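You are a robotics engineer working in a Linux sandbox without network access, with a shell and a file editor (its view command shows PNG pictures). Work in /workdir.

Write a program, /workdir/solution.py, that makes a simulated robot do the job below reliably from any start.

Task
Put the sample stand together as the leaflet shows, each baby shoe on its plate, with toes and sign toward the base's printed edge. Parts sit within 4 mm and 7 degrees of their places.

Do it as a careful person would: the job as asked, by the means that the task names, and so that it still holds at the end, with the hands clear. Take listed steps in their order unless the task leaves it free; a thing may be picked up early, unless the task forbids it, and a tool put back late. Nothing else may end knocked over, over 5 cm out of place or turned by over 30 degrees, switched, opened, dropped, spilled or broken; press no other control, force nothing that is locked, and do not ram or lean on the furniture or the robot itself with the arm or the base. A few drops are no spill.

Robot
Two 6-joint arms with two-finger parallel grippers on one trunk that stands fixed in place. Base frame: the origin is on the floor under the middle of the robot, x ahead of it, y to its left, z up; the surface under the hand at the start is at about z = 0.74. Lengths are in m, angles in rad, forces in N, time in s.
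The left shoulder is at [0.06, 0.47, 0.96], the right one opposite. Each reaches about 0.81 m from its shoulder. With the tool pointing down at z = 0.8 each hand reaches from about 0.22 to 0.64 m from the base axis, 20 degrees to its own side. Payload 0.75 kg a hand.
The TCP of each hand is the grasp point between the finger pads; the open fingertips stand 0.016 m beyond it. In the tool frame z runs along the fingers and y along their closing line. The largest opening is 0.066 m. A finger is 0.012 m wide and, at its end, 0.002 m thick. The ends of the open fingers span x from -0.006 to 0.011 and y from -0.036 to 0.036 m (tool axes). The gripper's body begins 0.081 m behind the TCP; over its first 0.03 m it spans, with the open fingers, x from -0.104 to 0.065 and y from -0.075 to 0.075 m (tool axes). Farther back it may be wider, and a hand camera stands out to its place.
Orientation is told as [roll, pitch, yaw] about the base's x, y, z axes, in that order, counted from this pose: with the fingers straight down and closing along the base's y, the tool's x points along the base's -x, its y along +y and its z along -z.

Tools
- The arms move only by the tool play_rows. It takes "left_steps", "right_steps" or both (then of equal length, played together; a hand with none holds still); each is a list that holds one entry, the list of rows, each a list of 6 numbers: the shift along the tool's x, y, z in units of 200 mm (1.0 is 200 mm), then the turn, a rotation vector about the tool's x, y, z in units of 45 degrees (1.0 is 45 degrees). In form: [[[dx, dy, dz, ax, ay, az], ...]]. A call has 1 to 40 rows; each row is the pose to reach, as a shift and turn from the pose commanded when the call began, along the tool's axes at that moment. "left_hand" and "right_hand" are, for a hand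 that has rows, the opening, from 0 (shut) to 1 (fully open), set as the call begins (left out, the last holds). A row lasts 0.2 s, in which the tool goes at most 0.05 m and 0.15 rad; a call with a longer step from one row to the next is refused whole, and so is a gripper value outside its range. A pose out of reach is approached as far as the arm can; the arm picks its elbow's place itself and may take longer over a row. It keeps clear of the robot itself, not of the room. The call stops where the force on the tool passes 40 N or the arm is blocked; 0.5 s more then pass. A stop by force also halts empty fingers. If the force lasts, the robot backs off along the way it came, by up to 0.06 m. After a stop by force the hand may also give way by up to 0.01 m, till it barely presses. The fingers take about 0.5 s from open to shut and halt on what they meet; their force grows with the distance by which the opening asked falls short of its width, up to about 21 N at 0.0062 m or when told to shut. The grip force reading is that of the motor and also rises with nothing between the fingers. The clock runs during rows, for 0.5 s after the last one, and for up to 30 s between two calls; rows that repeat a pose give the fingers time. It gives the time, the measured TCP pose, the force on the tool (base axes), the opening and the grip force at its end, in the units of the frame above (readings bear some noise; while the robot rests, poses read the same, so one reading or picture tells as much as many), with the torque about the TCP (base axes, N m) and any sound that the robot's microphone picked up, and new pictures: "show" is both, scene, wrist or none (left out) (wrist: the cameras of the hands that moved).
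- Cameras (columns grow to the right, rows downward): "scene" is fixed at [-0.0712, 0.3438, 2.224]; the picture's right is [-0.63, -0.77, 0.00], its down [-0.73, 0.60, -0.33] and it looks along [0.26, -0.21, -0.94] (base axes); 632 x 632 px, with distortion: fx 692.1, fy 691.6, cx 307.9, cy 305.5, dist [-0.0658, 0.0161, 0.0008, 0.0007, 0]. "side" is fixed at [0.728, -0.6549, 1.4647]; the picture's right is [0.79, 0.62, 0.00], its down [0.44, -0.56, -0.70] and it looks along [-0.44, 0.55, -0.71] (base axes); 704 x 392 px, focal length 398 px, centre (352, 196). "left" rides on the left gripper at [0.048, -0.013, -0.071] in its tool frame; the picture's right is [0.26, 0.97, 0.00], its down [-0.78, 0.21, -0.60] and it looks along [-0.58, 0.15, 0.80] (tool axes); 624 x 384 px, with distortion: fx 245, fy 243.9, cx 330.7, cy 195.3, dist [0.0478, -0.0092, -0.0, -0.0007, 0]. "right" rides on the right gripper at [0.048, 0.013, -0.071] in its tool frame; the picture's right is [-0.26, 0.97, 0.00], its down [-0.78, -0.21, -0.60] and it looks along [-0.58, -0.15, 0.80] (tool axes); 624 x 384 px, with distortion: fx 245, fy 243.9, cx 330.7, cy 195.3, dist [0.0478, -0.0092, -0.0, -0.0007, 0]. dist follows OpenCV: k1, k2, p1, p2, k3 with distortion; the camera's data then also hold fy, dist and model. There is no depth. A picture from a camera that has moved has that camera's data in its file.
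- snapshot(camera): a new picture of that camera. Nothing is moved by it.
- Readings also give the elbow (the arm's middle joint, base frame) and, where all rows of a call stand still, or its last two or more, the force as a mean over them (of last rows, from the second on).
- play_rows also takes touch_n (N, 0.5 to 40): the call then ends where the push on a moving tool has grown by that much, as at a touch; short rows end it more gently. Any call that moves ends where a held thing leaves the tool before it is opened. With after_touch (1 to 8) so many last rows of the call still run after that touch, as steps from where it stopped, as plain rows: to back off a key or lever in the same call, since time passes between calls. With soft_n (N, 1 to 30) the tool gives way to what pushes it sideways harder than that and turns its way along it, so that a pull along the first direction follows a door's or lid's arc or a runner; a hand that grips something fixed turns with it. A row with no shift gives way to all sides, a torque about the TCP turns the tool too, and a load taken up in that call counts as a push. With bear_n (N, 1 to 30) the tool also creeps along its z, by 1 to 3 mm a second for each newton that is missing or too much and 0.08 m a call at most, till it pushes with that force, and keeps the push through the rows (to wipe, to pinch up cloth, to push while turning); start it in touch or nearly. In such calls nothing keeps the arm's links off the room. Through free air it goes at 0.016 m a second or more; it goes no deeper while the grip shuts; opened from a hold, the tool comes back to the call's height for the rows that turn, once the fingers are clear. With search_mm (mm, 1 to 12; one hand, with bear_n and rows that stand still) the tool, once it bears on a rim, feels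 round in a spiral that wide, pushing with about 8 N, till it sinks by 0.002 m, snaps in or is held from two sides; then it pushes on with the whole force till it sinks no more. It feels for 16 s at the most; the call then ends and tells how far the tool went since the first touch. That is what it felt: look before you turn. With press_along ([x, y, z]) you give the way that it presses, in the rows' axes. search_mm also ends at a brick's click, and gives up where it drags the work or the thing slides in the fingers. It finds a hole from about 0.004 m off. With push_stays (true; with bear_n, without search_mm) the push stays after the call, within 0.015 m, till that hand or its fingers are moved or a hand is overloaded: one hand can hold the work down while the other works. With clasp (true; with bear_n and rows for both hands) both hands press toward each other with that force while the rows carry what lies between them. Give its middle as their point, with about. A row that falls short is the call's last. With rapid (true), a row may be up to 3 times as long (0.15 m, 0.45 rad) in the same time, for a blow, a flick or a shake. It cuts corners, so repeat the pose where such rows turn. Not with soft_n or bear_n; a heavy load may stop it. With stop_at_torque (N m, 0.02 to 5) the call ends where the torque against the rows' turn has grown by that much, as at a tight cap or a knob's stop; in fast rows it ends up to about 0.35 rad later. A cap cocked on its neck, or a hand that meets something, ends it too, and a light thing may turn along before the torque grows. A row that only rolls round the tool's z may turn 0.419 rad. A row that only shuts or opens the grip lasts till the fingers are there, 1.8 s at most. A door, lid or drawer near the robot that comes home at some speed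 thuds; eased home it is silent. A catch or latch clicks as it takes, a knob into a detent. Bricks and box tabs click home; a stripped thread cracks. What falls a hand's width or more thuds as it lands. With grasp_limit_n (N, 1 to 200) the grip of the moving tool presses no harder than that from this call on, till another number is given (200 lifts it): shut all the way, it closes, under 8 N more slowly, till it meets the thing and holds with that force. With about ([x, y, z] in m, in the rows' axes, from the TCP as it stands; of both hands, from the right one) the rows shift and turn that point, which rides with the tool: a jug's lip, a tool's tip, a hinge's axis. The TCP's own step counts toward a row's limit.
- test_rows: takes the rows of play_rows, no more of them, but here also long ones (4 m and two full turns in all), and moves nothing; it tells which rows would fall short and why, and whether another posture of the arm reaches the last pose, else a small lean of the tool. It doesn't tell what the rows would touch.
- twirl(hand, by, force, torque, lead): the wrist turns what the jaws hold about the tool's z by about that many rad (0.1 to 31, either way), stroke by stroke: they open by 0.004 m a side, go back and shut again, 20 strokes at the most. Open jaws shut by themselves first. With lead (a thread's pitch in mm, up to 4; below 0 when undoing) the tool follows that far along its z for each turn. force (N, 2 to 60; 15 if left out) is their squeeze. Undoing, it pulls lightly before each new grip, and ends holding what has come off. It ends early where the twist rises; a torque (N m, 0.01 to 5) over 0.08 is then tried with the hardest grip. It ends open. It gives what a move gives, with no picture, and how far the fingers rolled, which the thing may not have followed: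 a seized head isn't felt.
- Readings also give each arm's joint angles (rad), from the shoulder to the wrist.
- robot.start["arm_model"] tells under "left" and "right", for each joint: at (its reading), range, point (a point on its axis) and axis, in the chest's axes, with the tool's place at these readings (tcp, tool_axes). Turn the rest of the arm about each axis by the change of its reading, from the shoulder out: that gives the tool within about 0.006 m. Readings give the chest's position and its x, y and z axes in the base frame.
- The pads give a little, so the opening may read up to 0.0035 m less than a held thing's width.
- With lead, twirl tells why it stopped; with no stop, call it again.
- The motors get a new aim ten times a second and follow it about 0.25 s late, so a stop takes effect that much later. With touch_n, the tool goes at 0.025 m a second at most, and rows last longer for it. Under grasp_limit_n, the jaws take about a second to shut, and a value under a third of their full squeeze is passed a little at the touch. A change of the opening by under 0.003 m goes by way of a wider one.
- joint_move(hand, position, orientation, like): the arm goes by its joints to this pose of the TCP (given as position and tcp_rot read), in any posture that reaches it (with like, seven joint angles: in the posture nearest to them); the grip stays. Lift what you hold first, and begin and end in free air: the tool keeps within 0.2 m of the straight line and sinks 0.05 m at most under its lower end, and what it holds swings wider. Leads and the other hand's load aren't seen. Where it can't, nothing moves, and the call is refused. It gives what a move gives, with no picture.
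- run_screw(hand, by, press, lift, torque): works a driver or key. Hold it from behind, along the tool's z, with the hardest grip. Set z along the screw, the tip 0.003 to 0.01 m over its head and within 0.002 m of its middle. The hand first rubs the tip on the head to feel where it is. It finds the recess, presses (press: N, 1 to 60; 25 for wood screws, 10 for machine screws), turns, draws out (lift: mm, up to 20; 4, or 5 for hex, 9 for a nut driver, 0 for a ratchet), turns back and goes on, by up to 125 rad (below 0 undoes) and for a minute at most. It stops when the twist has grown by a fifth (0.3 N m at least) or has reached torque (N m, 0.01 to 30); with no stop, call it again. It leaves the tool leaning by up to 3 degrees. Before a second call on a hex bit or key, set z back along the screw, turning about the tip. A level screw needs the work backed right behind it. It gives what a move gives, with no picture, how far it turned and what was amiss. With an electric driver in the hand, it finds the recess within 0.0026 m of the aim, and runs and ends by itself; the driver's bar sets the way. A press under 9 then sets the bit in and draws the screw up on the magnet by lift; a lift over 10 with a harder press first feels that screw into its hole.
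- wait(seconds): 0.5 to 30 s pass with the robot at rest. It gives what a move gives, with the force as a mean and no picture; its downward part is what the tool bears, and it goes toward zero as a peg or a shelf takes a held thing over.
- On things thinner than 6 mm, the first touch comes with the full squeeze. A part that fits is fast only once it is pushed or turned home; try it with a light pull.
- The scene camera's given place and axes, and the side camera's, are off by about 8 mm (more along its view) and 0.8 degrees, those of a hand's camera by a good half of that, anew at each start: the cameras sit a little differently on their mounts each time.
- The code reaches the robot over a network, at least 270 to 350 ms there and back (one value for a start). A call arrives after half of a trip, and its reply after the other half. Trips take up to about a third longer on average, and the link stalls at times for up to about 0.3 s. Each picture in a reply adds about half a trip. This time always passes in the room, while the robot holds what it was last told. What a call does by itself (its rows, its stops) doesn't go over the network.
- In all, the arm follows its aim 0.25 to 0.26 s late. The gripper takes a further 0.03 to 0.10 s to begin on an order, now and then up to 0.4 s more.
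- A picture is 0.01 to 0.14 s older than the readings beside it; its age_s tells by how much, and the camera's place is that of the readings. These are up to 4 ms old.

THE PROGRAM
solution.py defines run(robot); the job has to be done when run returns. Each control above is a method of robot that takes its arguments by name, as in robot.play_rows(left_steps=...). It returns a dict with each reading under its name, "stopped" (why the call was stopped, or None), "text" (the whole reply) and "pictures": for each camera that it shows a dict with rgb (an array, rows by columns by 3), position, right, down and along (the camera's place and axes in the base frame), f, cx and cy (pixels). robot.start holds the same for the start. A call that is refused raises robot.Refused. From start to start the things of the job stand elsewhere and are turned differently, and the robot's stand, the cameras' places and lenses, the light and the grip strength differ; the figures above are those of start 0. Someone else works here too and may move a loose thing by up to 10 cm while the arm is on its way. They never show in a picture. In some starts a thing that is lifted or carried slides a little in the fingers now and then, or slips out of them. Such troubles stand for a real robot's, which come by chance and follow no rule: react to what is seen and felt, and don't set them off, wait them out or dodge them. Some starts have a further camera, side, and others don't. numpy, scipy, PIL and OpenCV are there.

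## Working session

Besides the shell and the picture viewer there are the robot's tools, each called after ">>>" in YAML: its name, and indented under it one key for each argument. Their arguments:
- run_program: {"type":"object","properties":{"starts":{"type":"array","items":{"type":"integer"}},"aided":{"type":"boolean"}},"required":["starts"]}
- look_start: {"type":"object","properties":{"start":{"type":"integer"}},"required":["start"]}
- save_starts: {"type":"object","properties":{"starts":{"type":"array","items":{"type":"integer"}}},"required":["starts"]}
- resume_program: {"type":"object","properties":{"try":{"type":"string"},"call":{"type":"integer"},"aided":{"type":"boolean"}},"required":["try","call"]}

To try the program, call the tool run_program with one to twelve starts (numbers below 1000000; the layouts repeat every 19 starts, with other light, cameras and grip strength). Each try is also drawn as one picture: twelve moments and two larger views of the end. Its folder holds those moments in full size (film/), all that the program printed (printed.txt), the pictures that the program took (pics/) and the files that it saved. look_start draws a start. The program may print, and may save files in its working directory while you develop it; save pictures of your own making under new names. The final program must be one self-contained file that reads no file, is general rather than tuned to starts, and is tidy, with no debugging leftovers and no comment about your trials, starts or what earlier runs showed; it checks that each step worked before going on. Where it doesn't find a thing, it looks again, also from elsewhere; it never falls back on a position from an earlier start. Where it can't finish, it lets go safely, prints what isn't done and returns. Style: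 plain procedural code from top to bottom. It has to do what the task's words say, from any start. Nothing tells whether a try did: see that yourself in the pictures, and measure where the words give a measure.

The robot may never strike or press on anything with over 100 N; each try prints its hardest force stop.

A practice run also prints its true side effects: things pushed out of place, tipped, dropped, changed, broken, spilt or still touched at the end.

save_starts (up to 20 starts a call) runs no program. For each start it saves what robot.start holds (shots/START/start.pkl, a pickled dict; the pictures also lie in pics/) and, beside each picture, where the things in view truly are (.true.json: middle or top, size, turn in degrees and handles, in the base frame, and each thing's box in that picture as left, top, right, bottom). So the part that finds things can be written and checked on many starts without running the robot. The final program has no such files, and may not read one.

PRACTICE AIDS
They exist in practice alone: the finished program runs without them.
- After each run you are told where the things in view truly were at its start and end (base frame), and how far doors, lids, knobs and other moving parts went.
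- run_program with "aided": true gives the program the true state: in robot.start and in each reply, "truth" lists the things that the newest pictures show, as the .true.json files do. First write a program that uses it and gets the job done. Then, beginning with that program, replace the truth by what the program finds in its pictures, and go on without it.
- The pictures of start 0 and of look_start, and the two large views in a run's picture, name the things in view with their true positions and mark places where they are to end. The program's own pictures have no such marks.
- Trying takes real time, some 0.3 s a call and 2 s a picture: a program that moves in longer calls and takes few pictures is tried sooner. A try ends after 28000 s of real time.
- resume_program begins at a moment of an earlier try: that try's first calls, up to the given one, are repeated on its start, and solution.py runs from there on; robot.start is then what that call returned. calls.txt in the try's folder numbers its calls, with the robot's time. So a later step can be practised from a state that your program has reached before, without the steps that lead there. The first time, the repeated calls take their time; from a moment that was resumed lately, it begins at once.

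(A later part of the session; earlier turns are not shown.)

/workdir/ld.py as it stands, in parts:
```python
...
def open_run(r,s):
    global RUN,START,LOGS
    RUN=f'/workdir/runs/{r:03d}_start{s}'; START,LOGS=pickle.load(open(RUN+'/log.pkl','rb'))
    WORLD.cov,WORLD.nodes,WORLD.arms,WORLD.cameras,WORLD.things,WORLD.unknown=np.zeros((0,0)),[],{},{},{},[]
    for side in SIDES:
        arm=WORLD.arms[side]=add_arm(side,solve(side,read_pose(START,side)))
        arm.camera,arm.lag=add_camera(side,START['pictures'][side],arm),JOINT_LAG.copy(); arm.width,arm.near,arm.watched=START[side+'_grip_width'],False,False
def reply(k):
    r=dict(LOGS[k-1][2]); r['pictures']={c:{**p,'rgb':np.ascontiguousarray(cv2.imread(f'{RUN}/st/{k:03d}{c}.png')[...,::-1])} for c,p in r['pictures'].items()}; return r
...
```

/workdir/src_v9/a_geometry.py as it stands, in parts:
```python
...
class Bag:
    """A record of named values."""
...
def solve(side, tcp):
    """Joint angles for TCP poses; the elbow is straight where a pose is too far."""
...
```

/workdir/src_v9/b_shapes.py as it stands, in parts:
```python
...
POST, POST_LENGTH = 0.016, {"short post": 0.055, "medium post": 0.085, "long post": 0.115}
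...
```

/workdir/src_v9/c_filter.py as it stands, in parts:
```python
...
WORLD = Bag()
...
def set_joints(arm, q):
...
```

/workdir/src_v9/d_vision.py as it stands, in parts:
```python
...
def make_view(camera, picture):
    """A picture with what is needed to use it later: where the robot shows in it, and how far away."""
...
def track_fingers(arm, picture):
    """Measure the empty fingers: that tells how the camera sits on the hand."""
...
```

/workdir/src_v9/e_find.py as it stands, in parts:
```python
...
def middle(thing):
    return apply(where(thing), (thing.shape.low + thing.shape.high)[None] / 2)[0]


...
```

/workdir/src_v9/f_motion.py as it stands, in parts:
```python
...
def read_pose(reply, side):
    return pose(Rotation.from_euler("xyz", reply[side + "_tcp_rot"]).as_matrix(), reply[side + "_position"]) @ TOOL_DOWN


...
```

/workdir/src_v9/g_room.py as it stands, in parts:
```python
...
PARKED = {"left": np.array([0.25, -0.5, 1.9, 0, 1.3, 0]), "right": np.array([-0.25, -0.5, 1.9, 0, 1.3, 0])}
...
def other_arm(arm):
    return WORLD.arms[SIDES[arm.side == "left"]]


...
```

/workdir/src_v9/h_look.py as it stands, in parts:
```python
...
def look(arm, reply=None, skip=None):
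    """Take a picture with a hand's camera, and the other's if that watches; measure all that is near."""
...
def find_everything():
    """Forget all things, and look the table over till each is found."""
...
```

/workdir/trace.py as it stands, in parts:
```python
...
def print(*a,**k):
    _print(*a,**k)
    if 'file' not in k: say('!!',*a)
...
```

```bash
cd /workdir && cat ld.py rp.py y2.py dev.py trace.py mont.py; ls runs/031_start405 | tail -5; ls runs/031_start405/pics 2>/dev/null | head; head -30 runs/031_start405/trace.txt; head -60 runs/031_start405/calls.txt
```

```text
import glob,os
os.environ['OMP_NUM_THREADS']=os.environ['OPENBLAS_NUM_THREADS']='1'
for f in sorted(glob.glob('/workdir/src/[a-z]_*.py')): exec(compile(open(f).read(),f,'exec'))
exec(open('/workdir/dev.py').read())
from mont import sheet
def open_run(r,s):
    global RUN,START,LOGS
    RUN=f'/workdir/runs/{r:03d}_start{s}'; START,LOGS=pickle.load(open(RUN+'/log.pkl','rb'))
    WORLD.cov,WORLD.nodes,WORLD.arms,WORLD.cameras,WORLD.things,WORLD.unknown=np.zeros((0,0)),[],{},{},{},[]
    for side in SIDES:
        arm=WORLD.arms[side]=add_arm(side,solve(side,read_pose(START,side)))
        arm.camera,arm.lag=add_camera(side,START['pictures'][side],arm),JOINT_LAG.copy(); arm.width,arm.near,arm.watched=START[side+'_grip_width'],False,False
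def reply(k):
    r=dict(LOGS[k-1][2]); r['pictures']={c:{**p,'rgb':np.ascontiguousarray(cv2.imread(f'{RUN}/st/{k:03d}{c}.png')[...,::-1])} for c,p in r['pictures'].items()}; return r
def load_state(k,tag='look'):
    d=pickle.load(open(f'{RUN}/st/{k:03d}{tag}.pkl','rb')); rays={n:c.rays for n,c in WORLD.cameras.items()}
    nodes=[Bag(**n) for n in d['nodes']]; by={n.name:n for n in nodes}
    for n in nodes:
        for a,v in list(vars(n).items()):
            if isinstance(v,tuple) and len(v)==2 and v[0]=='@': setattr(n,a,by[v[1]])
        if hasattr(n,'grip'): n.grip=Bag(**n.grip)
        if hasattr(n,'kind'): n.shape=SHAPES[n.kind]; n.fit=None; n.failures=getattr(n,'failures',[]); n.lost=getattr(n,'lost',False)
        if n.name in rays: n.rays=rays[n.name]
    WORLD.nodes,WORLD.cov,WORLD.unknown,WORLD.table_spots=nodes,d['cov'],d['unknown'],d['spots']
    WORLD.arms={n.side:n for n in nodes if n.side}; WORLD.things={n.name:n for n in nodes if hasattr(n,'kind')}; WORLD.cameras={n.name:n for n in nodes if n.name in rays}
def truth_at(k):
    T={}
    for n,a,r in LOGS[:k]:
        for name in {t['name'] for t in r.get('truth',[])}: T[name]=[t for t in r['truth'] if t['name']==name]
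    return [t for v in T.values() for t in v]
"""replay the survey of an unaided run from its pics"""
exec(open('/workdir/ld.py').read())
import json
def replay(r,s):
    global PICS,RUN
    RUN=f'/workdir/runs/{r:03d}_start{s}'; st=pickle.load(open(f'/workdir/shots/{s}/start.pkl','rb'))
    PICS=[]
    for f in sorted(glob.glob(RUN+'/pics/*.json')):
        n=os.path.basename(f)[:-5]
        if n.startswith('000'): continue
        d=json.load(open(f)); d['rgb']=np.ascontiguousarray(cv2.imread(f[:-5]+'.png')[...,::-1]); d['n']=n; PICS.append(d)
    WORLD.cov,WORLD.nodes,WORLD.arms,WORLD.cameras,WORLD.things,WORLD.unknown=np.zeros((0,0)),[],{},{},{},[]
    WORLD.robot=Bag(start=st)
    for side in SIDES:
        arm=WORLD.arms[side]=add_arm(side,solve(side,read_pose(st,side)))
        arm.camera,arm.lag=add_camera(side,st['pictures'][side],arm),JOINT_LAG.copy(); arm.width,arm.near,arm.watched=.0659,False,False
        arm.nominal=arm.camera.local.copy()
    for side,arm in WORLD.arms.items():
        good=0
        for k,o in enumerate((.035,.0659)*3):
            p=nxt(arm); arm.width=o; good+=track_fingers(arm,p)
            if good>=2 and k%2: break
        park(arm)
def nxt(arm):
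    p=PICS.pop(0); assert p['n'].endswith(arm.side),(p['n'],arm.side)
    a,_,b=np.linalg.svd(np.c_[p['right'],p['down'],p['along']])
    set_joints(arm,solve(arm.side,pose(a@b,p['position'])@inverse(arm.nominal))); return p
def park(arm): set_joints(arm,PARKED[arm.side]+0.)
def make_way(arm): park(other_arm(arm))
def look_at(arm,*a,**k):
    if not PICS: return []
    p=nxt(arm); v=look(arm,{'pictures':{arm.side:p}}); v[0].n=p['n']; return v
def scene_view():
    p=PICS.pop(0); assert 'scene' in p['n']; return make_view(WORLD.cameras['scene'],p)
exec(open('/workdir/rp.py').read())
replay(28,205)
_loc,_ti,_lp=locate,track_in,likely_places; ON=[0]
def locate(thing,views,*a,**k):
    ON[0]='shoe' in thing.name; r=_loc(thing,views,*a,**k); ON[0]=0
    print(thing.name,len(views),r,middle(thing)*1e3 if r else '',[c.white for c in WORLD.cameras.values()] if 'shoe' in thing.name else ''); return r
def likely_places(*a):
    r=_lp(*a)
    if ON[0]: print('   places',[(round(float(s),2),p[:2,3]*1e3,round(np.degrees(np.arctan2(p[1,0],p[0,0])))) for s,p,_ in r])
    return r
def track_in(views,thing):
    r=_ti(views,thing)
    if ON[0]: print('     ',[v.n for v in views],round(r,2),middle(thing)*1e3)
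    return r
try: find_everything()
except Exception as e: print(repr(e))
import pickle,glob,time,sys,os,resource
np.set_printoptions(precision=1,suppress=True,linewidth=170)
NM={'stand base':'base','shoe plate':'plate','purple sign':'sign','sign block':'block','post rack':'rack','yellow baby shoe':'yellow shoe','pink baby shoe':'pink shoe','light blue baby shoe':'blue shoe'}
U=np.array([57.3,57.3,57.3,1e3,1e3,1e3])
def tpose(t):
    n=NM.get(t['name'],t['name']); s=SHAPES[n]; c=(s.low+s.high)/2
    P=pose(position=t['centre'])@turn(Z,np.radians(t['yaw']))@pose(position=-c)
    if P[2,3]<.747: P[2,3]=.746 if n=='sign' else .745 if P[2,3]>.743 else .74
    return n,P
def overlay(view,fits,sc=2):
    im=cv2.resize((255*(view.rgb/255.)**.7).astype(np.uint8),None,fx=sc,fy=sc,interpolation=cv2.INTER_CUBIC)
    for f in fits:
        if f is None: continue
        for u,w in zip(f.lines.pixels,f.worth):
            cv2.circle(im,tuple(int(x) for x in np.round(((u+.5)*sc-.5)*16)),14,(0,255,0) if w>.4 else (0,80,255) if w>.12 else (255,0,0),-1,cv2.LINE_AA,4)
    return im
def truth_of(th,T):
    c=middle(th); tt=[t for t in T if th.kind==NM.get(t['name'],t['name']) and 'size' in t]
    if not tt: return None
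    t=min(tt,key=lambda t:np.linalg.norm(t['centre']-c)); R=where(th); yaw=np.degrees(np.arctan2(R[1,0],R[0,0]))
    m=90 if th.kind in POST_LENGTH else 180 if th.kind in('sign post','rack','block') else 360
    return (c-t['centre'])*1e3,(yaw-t['yaw']+m/2)%m-m/2,t
def tap(robot):
    """log all replies"""
    WORLD.log=[]; WORLD.truth={}
    def keep(r):
        for t in r.get('truth',[]):
            if 'size' in t: WORLD.truth[t['name'],tuple(t['centre'])]=t
    keep(robot.start)
    R=Bag(start=robot.start,Refused=robot.Refused)
    def wrap(n):
        def f(**k):
            r=getattr(robot,n)(**k); keep(r)
            WORLD.log.append((n,k,{**r,'pictures':{c:{**p,'rgb':None} for c,p in r.get('pictures',{}).items()}}))
            for c,p in r.get('pictures',{}).items(): cv2.imwrite(f'st/{len(WORLD.log):03d}{c}.png',p['rgb'][...,::-1])
            return r
        return f
    for n in('play_rows','snapshot','joint_move','wait'): setattr(R,n,wrap(n))
    return R
def aid_init():
    k=0
    for t in WORLD.truth.values():
        n,P=tpose(t); key=n
        if n=='plate': k+=1; key=f'plate {k}'
        th=add_thing(key,n); relocate(th,None,P,spread((.002,.002,.02),(.003,.003,.0003))); th.known=True
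    WORLD.unknown=[]
SHOT=[0]
def shot(view,tag):
    SHOT[0]+=1; cv2.imwrite(f'o{SHOT[0]:02d}_{tag}.png',overlay(view,[t.fit for t in WORLD.things.values() if getattr(t,'seen',None) is not None])[::-1,::-1,::-1])

_ep,_ne,_fl=edge_profiles,nearest_edges,fit_lines; _K=Bag()
def edge_profiles(view,lines,reach): _K.lines=lines; return _ep(view,lines,reach)
def nearest_edges(*a): r=_ne(*a); _K.worth=r[1]; return r
def fit_lines(*a):
    f=_fl(*a)
    if f: f.lines,f.worth=_K.lines,_K.worth
    return f
import sys,traceback,functools
_run=run; LOG=open('trace.txt','w')
def say(*a): print(*a,file=LOG,flush=True)
_print=print
def print(*a,**k):
    _print(*a,**k)
    if 'file' not in k: say('!!',*a)
def last_truth():
    T={}
    for n,k,r in WORLD.log[-3:] or []:
        for name in {t['name'] for t in r.get('truth',[])}: T[name]=[t for t in r['truth'] if t['name']==name]
    return [t for v in T.values() for t in v]
def err(t):
    e=truth_of(t,last_truth()) if t.known else None
    if not e: return '-'
    b=WORLD.things['base']; eb=truth_of(b,[x for n,k,r in WORLD.log[::-1] for x in r.get('truth',[]) if x['name']=='stand base'][:1]) if b.known and t is not b else None
    d=e[0]-(eb[0] if eb else 0)
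    return '('+','.join(f'{v:.0f}' for v in d)+f')y{e[1]:.0f}t{e[2]["tilt"]}'
def brief(v):
    if isinstance(v,Bag): return getattr(v,'name',None) or ('grip '+gdesc(v) if hasattr(v,'held') else getattr(v,'what','.'))
    if isinstance(v,np.ndarray) and v.shape==(4,4): return str(v[:3,3]*1e3)
    return '' if isinstance(v,(dict,list,np.ndarray)) else str(v)
def gdesc(g):
    H=g.held; p=apply(H,PINCH[None])[0]; return f"({p[0]*1e3:.0f},{p[1]*1e3:.0f},{p[2]*1e3:.0f})p{np.degrees(np.arctan2(-H[2,0],-H[2,2])):.0f}s{g.slant:.1f}"
def traced(n):
    f=globals()[n]
    def g(*a,**k):
        if n!='watch': say(f'#{len(WORLD.log)}',n,*[brief(v) for v in a])
        for v in a[::-1]:
            if isinstance(v,Bag) and hasattr(v,'kind') and n!='find_again': WORLD.focus=v
        if n in('find_again','recover'): dump(n)
        r=f(*a,**k)
        if n=='set_in': say('   seated',SEAT[0])
        if n=='watch' and not a[0].watched: say('!! unwatched')
        if n=='check_stand': say('   final',*[f'{x[:4]} {offset_from_seat(WORLD.things[x])*U}' for x in (*SHOE_PLATES,'sign')])
        if n=='find_again': say('   found',r,err(a[0]))
        return r
    globals()[n]=g
for n in('pick','put','pass_over','set_in','find_again','recover','watch','check_stand','clear_hands'): traced(n)
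SEAT=[0]; _is=is_seated
def is_seated(p):
    SEAT[0]=offset_from_seat(p)*U; return _is(p)
def dump(tag):
    flat=lambda n:{k:(('@',v.name) if isinstance(v,Bag) and hasattr(v,'at') else vars(v) if k=='grip' else v) for k,v in vars(n).items() if k not in('shape','fit','rays')}
    pickle.dump(dict(nodes=[flat(n) for n in WORLD.nodes],cov=WORLD.cov,unknown=WORLD.unknown,spots=getattr(WORLD,'table_spots',None)),open(f'st/{len(WORLD.log):03d}{tag}.pkl','wb'))
os.makedirs('st',exist_ok=True)
FITS={}; _track=track
def track(view,thing):
    r=_track(view,thing)
    if r is not None: FITS[view.camera.name,thing.name]=(r,thing.fit)
    else: FITS.pop((view.camera.name,thing.name),None)
    return r
def after_look(views,tag):
    t=getattr(WORLD,'focus',None)
    if t is None: return
    o=f'  #{len(WORLD.log)} {tag} w{views[-1].camera.parent.width*1e3:.1f}'
    fs=lambda x:','.join((lambda r:'-' if not r else f'{"T" if r[0] else "F"}{r[1].support*100:.0f}/{r[1].surprise:.0f}')(FITS.get((v.camera.name,x.name))) for v in views)
    for x in [t]+([seat_of(t.name)[0]] if t.name in sum(ALL,[]) and (holder_of(t) or t.parent) else []): o+=f" | {x.name[:6]} {fs(x)} {err(x)}"
    o+=''.join(f' [{x.name} {fs(x)}]' for x in WORLD.things.values() if x.seen is False and x is not t)
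    say(o)
    for v,s in zip(views[::-1],('','w')):
        cv2.imwrite(f'o{len(WORLD.log):03d}{s}.jpg',overlay(v,[f[1] for (c,n),f in FITS.items() if c==v.camera.name])[::-1,::-1,::-1])
ALL=[list(s) for s in STEPS]
_rem,_rec,_conf=remember,recall,confirm
def remember(): return (*_rem(),dict(FITS))
def recall(m): _rec(m); FITS.clear(); FITS.update(m[2])
def confirm(arm,thing,reply=None):
    was=thing.local
    try: _conf(arm,thing,reply)
    finally:
        m=to_twist(inverse(was)@thing.local)*U; after_look(WORLD.last_views,'conf'+(f' MOVED{m}' if np.abs(m).max()>5 else ''))
_look,_hold,_glide,_find=look,check_hold,glide,find_everything
def look(arm,reply=None,skip=None):
    FITS.clear(); dump('look'); v=_look(arm,reply,skip); WORLD.last_views=v
    if skip is None: after_look(v,'look')
    return v
def check_hold(arm,part,reply=None):
    was=part.local; _hold(arm,part,reply); m=to_twist(inverse(was)@part.local)*U
    after_look(WORLD.last_views,'hold'+(f' MOVED{m}' if np.abs(m).max()>1.5 else ''))
def glide(arm,goals,*a,**k):
    r=_glide(arm,goals,*a,**k); t=getattr(WORLD,'focus',None)
    if k.get('free') is False and t and holder_of(t): say(f'    #{len(WORLD.log)} at',offset_from_seat(t)*U,'miss',(goals[-1][:3,3]-where(arm)[:3,3])*1e3)
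    return r
def find_everything():
    try: _find()
    finally:
        o=''
        for th in WORLD.things.values():
            e=truth_of(th,WORLD.truth.values()) if th.known else None
            o+=f"{th.name} "+(f"{getattr(th,'support',0):.2f} " if th.known else 'MISSING ')+(f"{np.linalg.norm(e[0]):.0f}/{e[1]:.0f}; " if e else '; ')
        say(f'#{len(WORLD.log)} FOUND',o)
def run(robot):
    t0=time.time(); robot=tap(robot)
    try: _run(robot)
    except Exception: say('!!',traceback.format_exc()); _print(traceback.format_exc()[-400:])
    finally:
        say('real',round(time.time()-t0),'cpu',round(time.process_time()),'MB',resource.getrusage(resource.RUSAGE_SELF).ru_maxrss//1024); pickle.dump((robot.start,WORLD.log),open('log.pkl','wb'))
DROPS={} and {19:[('short post','lift'),('pink shoe','hover')],20:[('long post','hover')],21:[('sign post','lift')],22:[('middle plate','hover')],
 23:[('medium post','lift'),('yellow shoe','lift')],25:[('blue shoe','hover')],27:[('high plate','hover'),('short post','hover')],28:[('sign','lift'),('sign post','hover')]}
DROPS=DROPS.get(int(os.getcwd().split('start')[-1]) if 'start' in os.getcwd() else -1,[])
def force_drop(arm,part,stage):
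    if (part.name,stage) in DROPS and holder_of(part) is arm:
        DROPS.remove((part.name,stage)); say('!! FORCED DROP',part.name,stage)
        set_fingers(arm,arm.width+.008); set_fingers(arm,0); check_hold(arm,part)
_pick,_watch=pick,watch
def pick(arm,part,grip): _pick(arm,part,grip); force_drop(arm,part,'lift')
def watch(arm,part,*a): force_drop(arm,part,'hover'); _watch(arm,part,*a)

ME=int(os.getcwd().split('start')[-1]) if 'start' in os.getcwd() else -1
DRAG,STEEP=(80,84,60,64),(57,74,84)
if ME in DRAG:
    _ws=worst_seat
    def worst_seat(m): return _ws(m)+20-400*np.linalg.norm(m[:3,3])
if ME in STEEP:
    _mg=make_grips
    def make_grips(kind):
        g=_mg(kind)
        if kind=='sign': g.slant=np.where(g.cost>=4,.01,np.where(g.slant>0,20,0)); g.cost=np.where(g.cost>=4,g.cost-4,g.cost+3*(g.slant==0))
        return g
_bm=base_move
def base_move(arm,post):
    m=_bm(arm,post); say('!! base move',None if m is None else m[:2,3]*1e3,where(WORLD.things['base'])[:2,3]*1e3) if m is not None or ME in DRAG else 0; return m

if ME in (301,302,303):
    _lo=locate; FAILED={}
    def locate(thing,views,*a,**k):
        m=remember(); known=thing.known; r=_lo(thing,views,*a,**k)
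        n=FAILED[thing.name]=FAILED.get(thing.name,0)+1
        if r and (ME==301 and n==1 and thing.name!='rack' or ME==302 and thing.name=='pink shoe' and n<7 or ME==303 and len(WORLD.log)>60 and n%2):
            recall(m); thing.known=known; say('!! forced doubt',thing.name,len(views)); return False
        say('   locate',thing.name,len(views),r,err(thing) if r else ''); return r
import pickle, cv2, numpy as np, sys
def load(s): return pickle.load(open(f'/workdir/shots/{s}/start.pkl','rb'))
def save(n,im): cv2.imwrite('/workdir/v/'+n+'.png', np.ascontiguousarray(im[...,::-1]))
if __name__=='__main__':
    d=load(0)
    for c,p in d['pictures'].items():
        save('s0_'+c, cv2.resize(p['rgb'],None,fx=2.5,fy=2.5,interpolation=cv2.INTER_CUBIC))
    for k in range(0,19,6):
        ims=[load(s)['pictures']['scene']['rgb'] for s in range(k,min(k+6,19))]
        while len(ims)<6: ims.append(ims[0]*0)
        save(f'sc{k}', np.vstack([np.hstack(ims[:3]),np.hstack(ims[3:])]))
def sheet(name,ims,cols=3,sc=1.0,flip=True,gamma=1.0,labels=None):
    o=[]
    for i,im in enumerate(ims):
        im=im[::-1,::-1] if flip else im
        im=cv2.resize(im,None,fx=sc,fy=sc,interpolation=cv2.INTER_CUBIC)
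        if gamma!=1: im=(255*(im/255.)**gamma).astype(np.uint8)
        im=np.ascontiguousarray(im)
        cv2.putText(im,str(i if labels is None else labels[i]),(5,20),0,0.7,(255,0,0),2)
        o.append(im)
    H=max(i.shape[0] for i in o); W=max(i.shape[1] for i in o)
    o=[np.pad(i,((0,H-i.shape[0]),(0,W-i.shape[1]),(0,0))) for i in o]
    while len(o)%cols: o.append(o[0]*0)
    save(name,np.vstack([np.hstack(o[k:k+cols]) for k in range(0,len(o),cols)]))
pics
printed.txt
solution.py
st
trace.txt
000_left.json
000_left.png
000_right.json
000_right.png
000_scene.json
000_scene.png
000_side.json
000_side.png
003_left.json
003_left.png
#35 FOUND base 0.00 5/-1; leaflet 0.00 25/-0; sign 0.00 7/-1; block 0.00 7/-1; yellow shoe 0.00 4/-1; pink shoe 0.00 6/0; blue shoe 0.00 5/-1; low plate 0.00 8/-0; middle plate 0.00 2/-1; high plate 0.00 6/-1; sign post 0.00 10/-1; rack 0.00 7/-0; long post 0.00 9/0; medium post 0.00 90/-20; short post 0.00 299/-19; 
#35 pick left hand short post grip (0,0,39)p30s0.0
  #36 conf MOVED[  0.1   0.1 -22.    8.3   6.    1.4] w35.6 | short  T49/4 (239,-166,9)y-41t0
#36 pick left hand short post grip (0,0,39)p20s0.0
  #37 conf MOVED[-0.2  0.1  7.4 -7.6 -5.2  7.1] w35.6 | short  T46/34 (234,-173,16)y-33t0
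#37 pick left hand short post grip (0,0,39)p20s0.0
  #38 conf w35.6 | short  T59/5 (234,-173,16)y-31t0
  #39 conf MOVED[-0.1  2.9  3.3 -3.4 -0.3 16.9] w35.6 | short  T79/11 (232,-174,33)y-28t0
#39 pick left hand short post grip (0,0,39)p30s0.0
  #40 conf w35.6 | short  T77/2 (232,-175,34)y-27t0
  #41 conf w35.6 | short  T77/0 (232,-175,34)y-27t0
  #42 look w35.6 | short  T77/1 (232,-175,34)y-27t0
  #46 hold w15.1 | short  T65/3 (232,-174,71)y-27t0 | base - (1,-5,0)y-1t0
#46 set_in left hand short post 3
  #47 hold w15.0 | short  T52/19 (-81,-423,56)y29t0 | base T75/1 (0,-5,0)y-1t0
  #50 hold MOVED[ -0.4  -0.8   0.3   5.    0.1 -29.2] w15.0 | short  T79/23,T53/5 (-80,-428,26)y30t0 | base T72/2,T77/0 (1,-5,0)y-1t0
  #52 hold w15.0 | short  T83/4,T64/2 (-81,-419,32)y30t0 | base T79/4,T81/0 (1,-5,-0)y-1t0
  #54 hold w15.0 | short  T72/1,T69/1 (-79,-423,28)y30t0 | base T77/0,T87/1 (1,-5,-0)y-1t0
    #60 at [-5.8  5.7 -0.  -1.6 -1.7 19.5] miss [-0. -0. -2.]
    #61 at [-5.6  5.6 -0.2  0.6  0.2 20.5] miss [ 1.5  1.8 -1.6]
    #62 at [-6.   6.   0.6  0.8 -0.6 20.2] miss [-0.7  0.6 -5.1]
    #63 at [-5.5  5.6  1.1  1.3  3.2 20.8] miss [ 1.1  0.2 -1.3]
    #64 at [-6.1  5.4  2.   3.9  0.3 20.9] miss [-2.9 -0.4 -5.8]
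  #67 hold w15.0 | short  T84/2,T68/12 (-83,-425,36)y30t0 | base T77/0,T85/1 (1,-5,-0)y-1t0
  #69 hold MOVED[-0.4  1.5 -0.2 -1.1 -0.5  0.5] w15.0 | short  T80/5,T69/4 (-84,-424,30)y29t0 | base T75/1,T85/0 (1,-5,-0)y-1t0
    #71 at [ 5.6 -5.7  0.1  2.8  2.5 20.5] miss [-0.7 -0.5 -3. ]
    #72 at [ 5.8 -5.8  0.1 -0.4 -0.3 20.6] miss [-1.8 -1.8 -0.7]
    #73 at [ 6.  -5.8 -0.1 -0.1  0.3 15.7] miss [-0.7 -0.7 -0.6]
    #74 at [-0.1 -0.3 -0.2 -0.6  0.  12.2] miss [ 1.  -0.2 -0.7]
    #75 at [-0.4  0.3  0.  -0.1 -0.8  8.1] miss [-0.2  0.3 -1.8]
1 0.9 s joint_move
2 2.7 s play_rows
3 6.0 s play_rows
4 8.2 s play_rows
5 9.4 s joint_move
6 11.0 s play_rows
7 15.6 s play_rows
8 17.9 s play_rows
9 23.4 s play_rows
10 30.3 s play_rows
11 36.8 s play_rows
12 44.4 s play_rows
13 52.3 s play_rows
14 57.8 s play_rows
15 62.9 s play_rows
16 67.2 s play_rows
17 72.5 s play_rows
18 79.8 s play_rows
19 86.4 s play_rows
20 95.5 s play_rows
21 101.5 s play_rows
22 108.2 s play_rows
23 114.5 s play_rows
24 120.2 s play_rows
25 123.1 s play_rows
26 128.9 s play_rows
27 129.5 s snapshot
28 166.7 s play_rows
29 170.2 s play_rows
30 173.4 s play_rows
31 180.2 s play_rows
32 187.3 s play_rows
33 192.6 s play_rows
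34 199.5 s play_rows
35 206.2 s play_rows
36 220.9 s play_rows
37 224.8 s play_rows
38 227.0 s play_rows
39 228.9 s play_rows
40 231.8 s play_rows
41 233.6 s play_rows
42 236.1 s play_rows
43 237.8 s play_rows
44 239.5 s play_rows
45 241.4 s play_rows
46 244.8 s play_rows
47 253.2 s play_rows
48 259.5 s play_rows
49 259.8 s snapshot
50 260.3 s snapshot
51 262.8 s play_rows
52 263.3 s snapshot
53 265.7 s play_rows
54 266.2 s snapshot
55 268.5 s play_rows
56 269.9 s play_rows
57 271.4 s play_rows
58 272.8 s play_rows
59 274.2 s play_rows
60 276.8 s play_rows
```

View /workdir/runs/031_start405/film.png

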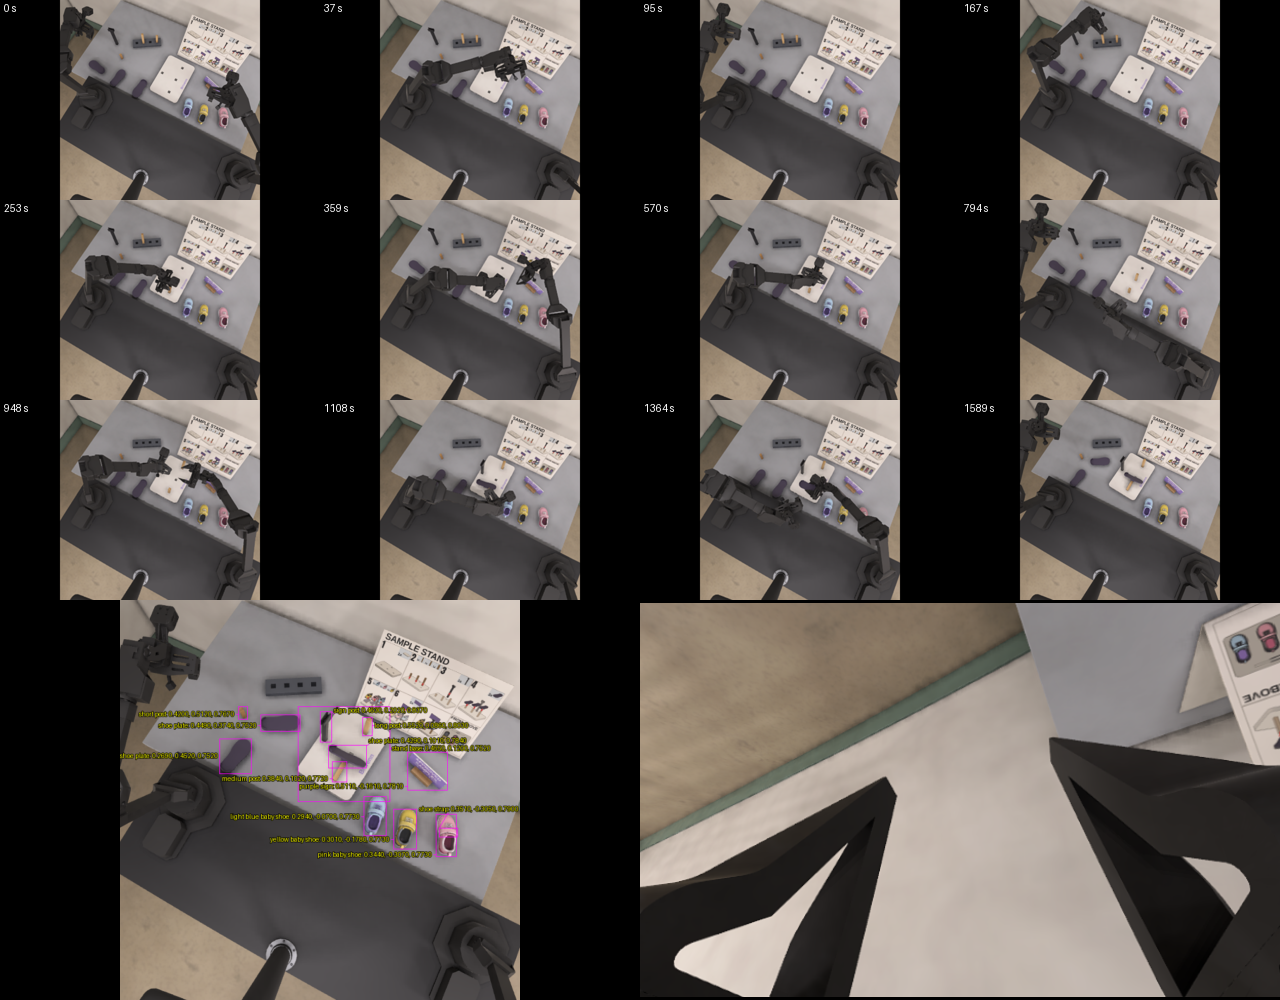

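```bash
cd /workdir && cat > rq.py <<'EOF'
"""replay the survey of a dev run from its log"""
exec(open('/workdir/ld.py').read())
def replay(r,s):
    global PICS
    open_run(r,s); WORLD.robot=Bag(start=START)
    PICS=[k+1 for k,(n,a,r) in enumerate(LOGS) if r['pictures']]
    for side,arm in WORLD.arms.items():
        good=0
        for k,o in enumerate((.035,.0659)*3):
            r=nxt(arm); good+=track_fingers(arm,r['pictures'][side])
            if good>=2 and k%2: break
        park(arm)
def nxt(arm):
    k=PICS.pop(0); r=reply(k); r['k']=k; assert arm.side in r['pictures'],(k,arm.side)
    set_joints(arm,solve(arm.side,read_pose(r,arm.side))); arm.width=r[arm.side+'_grip_width']; return r
def park(arm): set_joints(arm,PARKED[arm.side]+0.)
def make_way(arm): park(other_arm(arm))
def look_at(arm,*a,**k):
    r=nxt(arm); v=look(arm,r); v[0].n=r['k']; return v
def scene_view():
    k=PICS.pop(0); return make_view(WORLD.cameras['scene'],reply(k)['pictures']['scene'])
EOF
cat > z1.py <<'EOF'
exec(open('/workdir/rq.py').read())
replay(31,405)
for t in START['truth']:
    if 'post' in t['name']: print(t['name'],t['centre'],t['yaw'])
_loc,_ti,_lp=locate,track_in,likely_places; ON=[0]
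def locate(thing,views,*a,**k):
    ON[0]=thing.name in POST_LENGTH; r=_loc(thing,views,*a,**k); ON[0]=0
    if 'post' in thing.name or thing.name=='rack': print(thing.name,len(views),r,middle(thing)*1e3 if r else '')
    return r
def likely_places(*a):
    r=_lp(*a)
    if ON[0]: print('   places',[(round(float(s),2),p[:2,3]*1e3,round(np.degrees(np.arctan2(p[1,0],p[0,0])))) for s,p,_ in r])
    return r
def track_in(views,thing):
    r=_ti(views,thing)
    if ON[0]: print('     ',[v.n for v in views],round(r,2),middle(thing)*1e3)
    return r
try: find_everything()
except Exception as e: print(repr(e))
for n in POST_LENGTH: print(n,middle(WORLD.things[n])*1e3)
EOF
python3 z1.py; cat src/c_filter.py | sed -n 1,130p
```

```text
short post [0.42, 0.512, 0.767] 58.0
medium post [0.649, 0.341, 0.787] -59.0
long post [0.597, 0.426, 0.802] -59.0
sign post [0.505, 0.606, 0.831] 101.0
sign post 14 True [515.  600.8 830.9]
rack 14 True [613.6 396.2 750. ]
   places [(0.43, array([603.1, 421.1]), 60), (0.29, array([643.1, 325.1]), 30), (0.29, array([427.1, 509.1]), 60)]
      [9, 12, 25] 0.75 [604.7 419.9 800.3]
      [9, 12, 25] 0.77 [604.5 420.3 800.6]
      [9, 12, 25] 0.76 [604.4 420.1 800.4]
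      [9, 19, 25] 0.55 [647.5 330.2 786.8]
      [9, 19, 25] 0.32 [644.9 329.8 787.7]
      [9, 19, 25] 0.47 [646.2 328.9 785.6]
      [18, 10, 12] 0.0 [427.1 509.1 797.5]
      [18, 10, 12] 0.0 [427.1 509.1 797.5]
      [18, 10, 12] 0.0 [427.1 509.1 797.5]
long post 14 True [604.5 420.3 800.6]
   places [(0.48, array([655.1, 333.1]), 0), (0.33, array([427.1, 509.1]), 0), (0.18, array([603.1, 417.1]), 0)]
      [9, 19, 12] 0.79 [654.7 333.6 785.4]
      [9, 19, 12] 0.8 [654.7 333.6 785.4]
      [9, 19, 12] 0.74 [654.4 333.4 785.8]
      [18, 10] 0.28 [427.7 509.4 783.4]
      [18, 10] 0.32 [427.6 509.4 783.3]
      [18, 10] 0.31 [427.6 509.4 783.2]
      [9, 10, 25] 0.41 [601.2 418.2 782.3]
      [9, 10, 25] 0.59 [602.9 419.  782.4]
      [9, 10, 25] 0.69 [602.9 418.8 780.6]
medium post 14 True [654.7 333.6 785.4]
   places [(0.54, array([427.1, 509.1]), 0), (0.19, array([603.1, 417.1]), 30), (0.18, array([651.1, 333.1]), 60)]
      [10, 18] 0.0 [427.1 509.1 767.5]
      [10, 18] 0.0 [427.1 509.1 767.5]
      [10, 18] 0.0 [427.1 509.1 767.5]
      [10, 9, 25] 0.0 [603.1 417.1 767.5]
      [10, 9, 25] 0.51 [600.5 418.2 767.1]
      [10, 9, 25] 0.56 [602.6 417.8 766.2]
      [9, 24, 12] 0.55 [650.1 334.1 767.8]
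      [9, 24, 12] 0.54 [651.6 333.  766.9]
      [9, 24, 12] 0.0 [651.1 333.1 767.5]
short post 14 False 
   places [(0.18, array([604.2, 418.9]), 30)]
      [28, 29, 30] 0.0 [604.2 418.9 767.5]
      [28, 29, 30] 0.0 [604.2 418.9 767.5]
      [28, 29, 30] 0.0 [604.2 418.9 767.5]
short post 3 False 
AssertionError((34, 'right'))
short post [ 0.   0.  27.5]
medium post [653.1 332.5 787. ]
long post [602.4 418.4 801.7]
# ---------------------------------------------------------------- what is known, and how well
# Every thing and camera is a node with a pose in its parent (None is the room). An arm is a
# node too: its joints read off by a steady amount plus a drift that changes with posture.

WORLD = Bag()
JOINT_ERROR = np.array([0.015, 0.006, 0.006, 0.03, 0.03, 0.03])
JOINT_DRIFT = np.array([0.0012, 0.0015, 0.002, 0.004, 0.004, 0.005])


def spread(turns, shifts):
    return np.r_[np.broadcast_to(turns, 3), np.broadcast_to(shifts, 3)]


def add_state(sigmas):
    start = len(WORLD.cov)
    WORLD.cov = np.pad(WORLD.cov, (0, len(sigmas)))
    WORLD.cov[start:, start:] = np.diag(np.square(sigmas))
    return slice(start, len(WORLD.cov))


def add_node(name, parent, local, sigmas):
    node = Bag(name=name, side=None, parent=parent, local=local, at=add_state(sigmas))
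    WORLD.nodes.append(node)
    return node


def add_arm(side, q):
    arm = Bag(name=side + " hand", side=side, parent=None, q=q, error=np.zeros(12),
              at=add_state(np.r_[JOINT_ERROR, JOINT_DRIFT]))
    WORLD.nodes.append(arm)
    return arm


def joint_error(arm):
    return arm.error[:6] + arm.error[6:]


def true_joints(arm):
    return arm.q + joint_error(arm)


def where(node):
    if node is None:
        return np.eye(4)
    if node.side:
        return forward(node.side, true_joints(node))
    return where(node.parent) @ node.local


def relative(node, other):
    return inverse(where(other)) @ where(node)


def chain(node):
    return [node] + chain(node.parent) if node else []


def rides_on(node, other):
    return any(n is other for n in chain(node))


def holder_of(part):
    return part.parent if part.parent and part.parent.side else None


def sensitivity(node, other):
    """How the state moves a node against another, as a twist in the node's own axes."""
    h = np.zeros((6, len(WORLD.cov)))
    for sign, start in ((1, node), (-1, other)):
        for n in chain(start):
            h[:, n.at] += sign * (np.tile(joint_twists(n.side, true_joints(n)), 2) if n.side else adjoint(where(n)))
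    return adjoint(inverse(where(node))) @ h


def doubt(node, other):
    h = sensitivity(node, other)
    return h @ WORLD.cov @ h.T


def correct(step):
    for node in WORLD.nodes:
        if node.side:
            node.error = node.error + step[node.at]
        else:
            node.local = node.local @ from_twist(step[node.at])


def measure(h, miss, sigmas):
    """Kalman update: h times the state's error was found to be miss."""
    total = h @ WORLD.cov @ h.T + np.diag(np.square(sigmas))
    gain = np.linalg.solve(total, h @ WORLD.cov).T
    correct(gain @ miss)
    WORLD.cov = WORLD.cov - gain @ total @ gain.T


def believe(node, other, local, sigmas):
    """Take in that a node stands at a pose in another, within sigmas along its own axes."""
    measure(sensitivity(node, other), to_twist(inverse(relative(node, other)) @ local), sigmas)


def loosen(node, sigmas, about=np.eye(4)):
    """The node may have moved in its parent, by so much along the axes of a pose in it."""
    a = adjoint(about)
    WORLD.cov[node.at, node.at] += a @ np.diag(np.square(sigmas)) @ a.T


def relocate(node, parent, local, sigmas):
    """Forget where a node was."""
    node.parent, node.local = parent, local
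    WORLD.cov[node.at, :], WORLD.cov[:, node.at] = 0, 0
    loosen(node, sigmas)


def attach(node, parent):
    """Give a node another parent and leave it where it is."""
    change = np.eye(len(WORLD.cov))
    change[node.at] = sensitivity(node, parent)
    node.local, node.parent = relative(node, parent), parent
    WORLD.cov = change @ WORLD.cov @ change.T


def set_joints(arm, q):
    kept = np.exp(-np.linalg.norm(q - arm.q) / 1.2 - 0.01 * bool(np.any(q != arm.q)))
    drift = slice(arm.at.start + 6, arm.at.stop)
    arm.q, arm.error[6:] = q, arm.error[6:] * kept
    WORLD.cov[drift, :] *= kept
    WORLD.cov[:, drift] *= kept
    WORLD.cov[drift, drift] += np.diag(JOINT_DRIFT**2 * (1 - kept**2))
```

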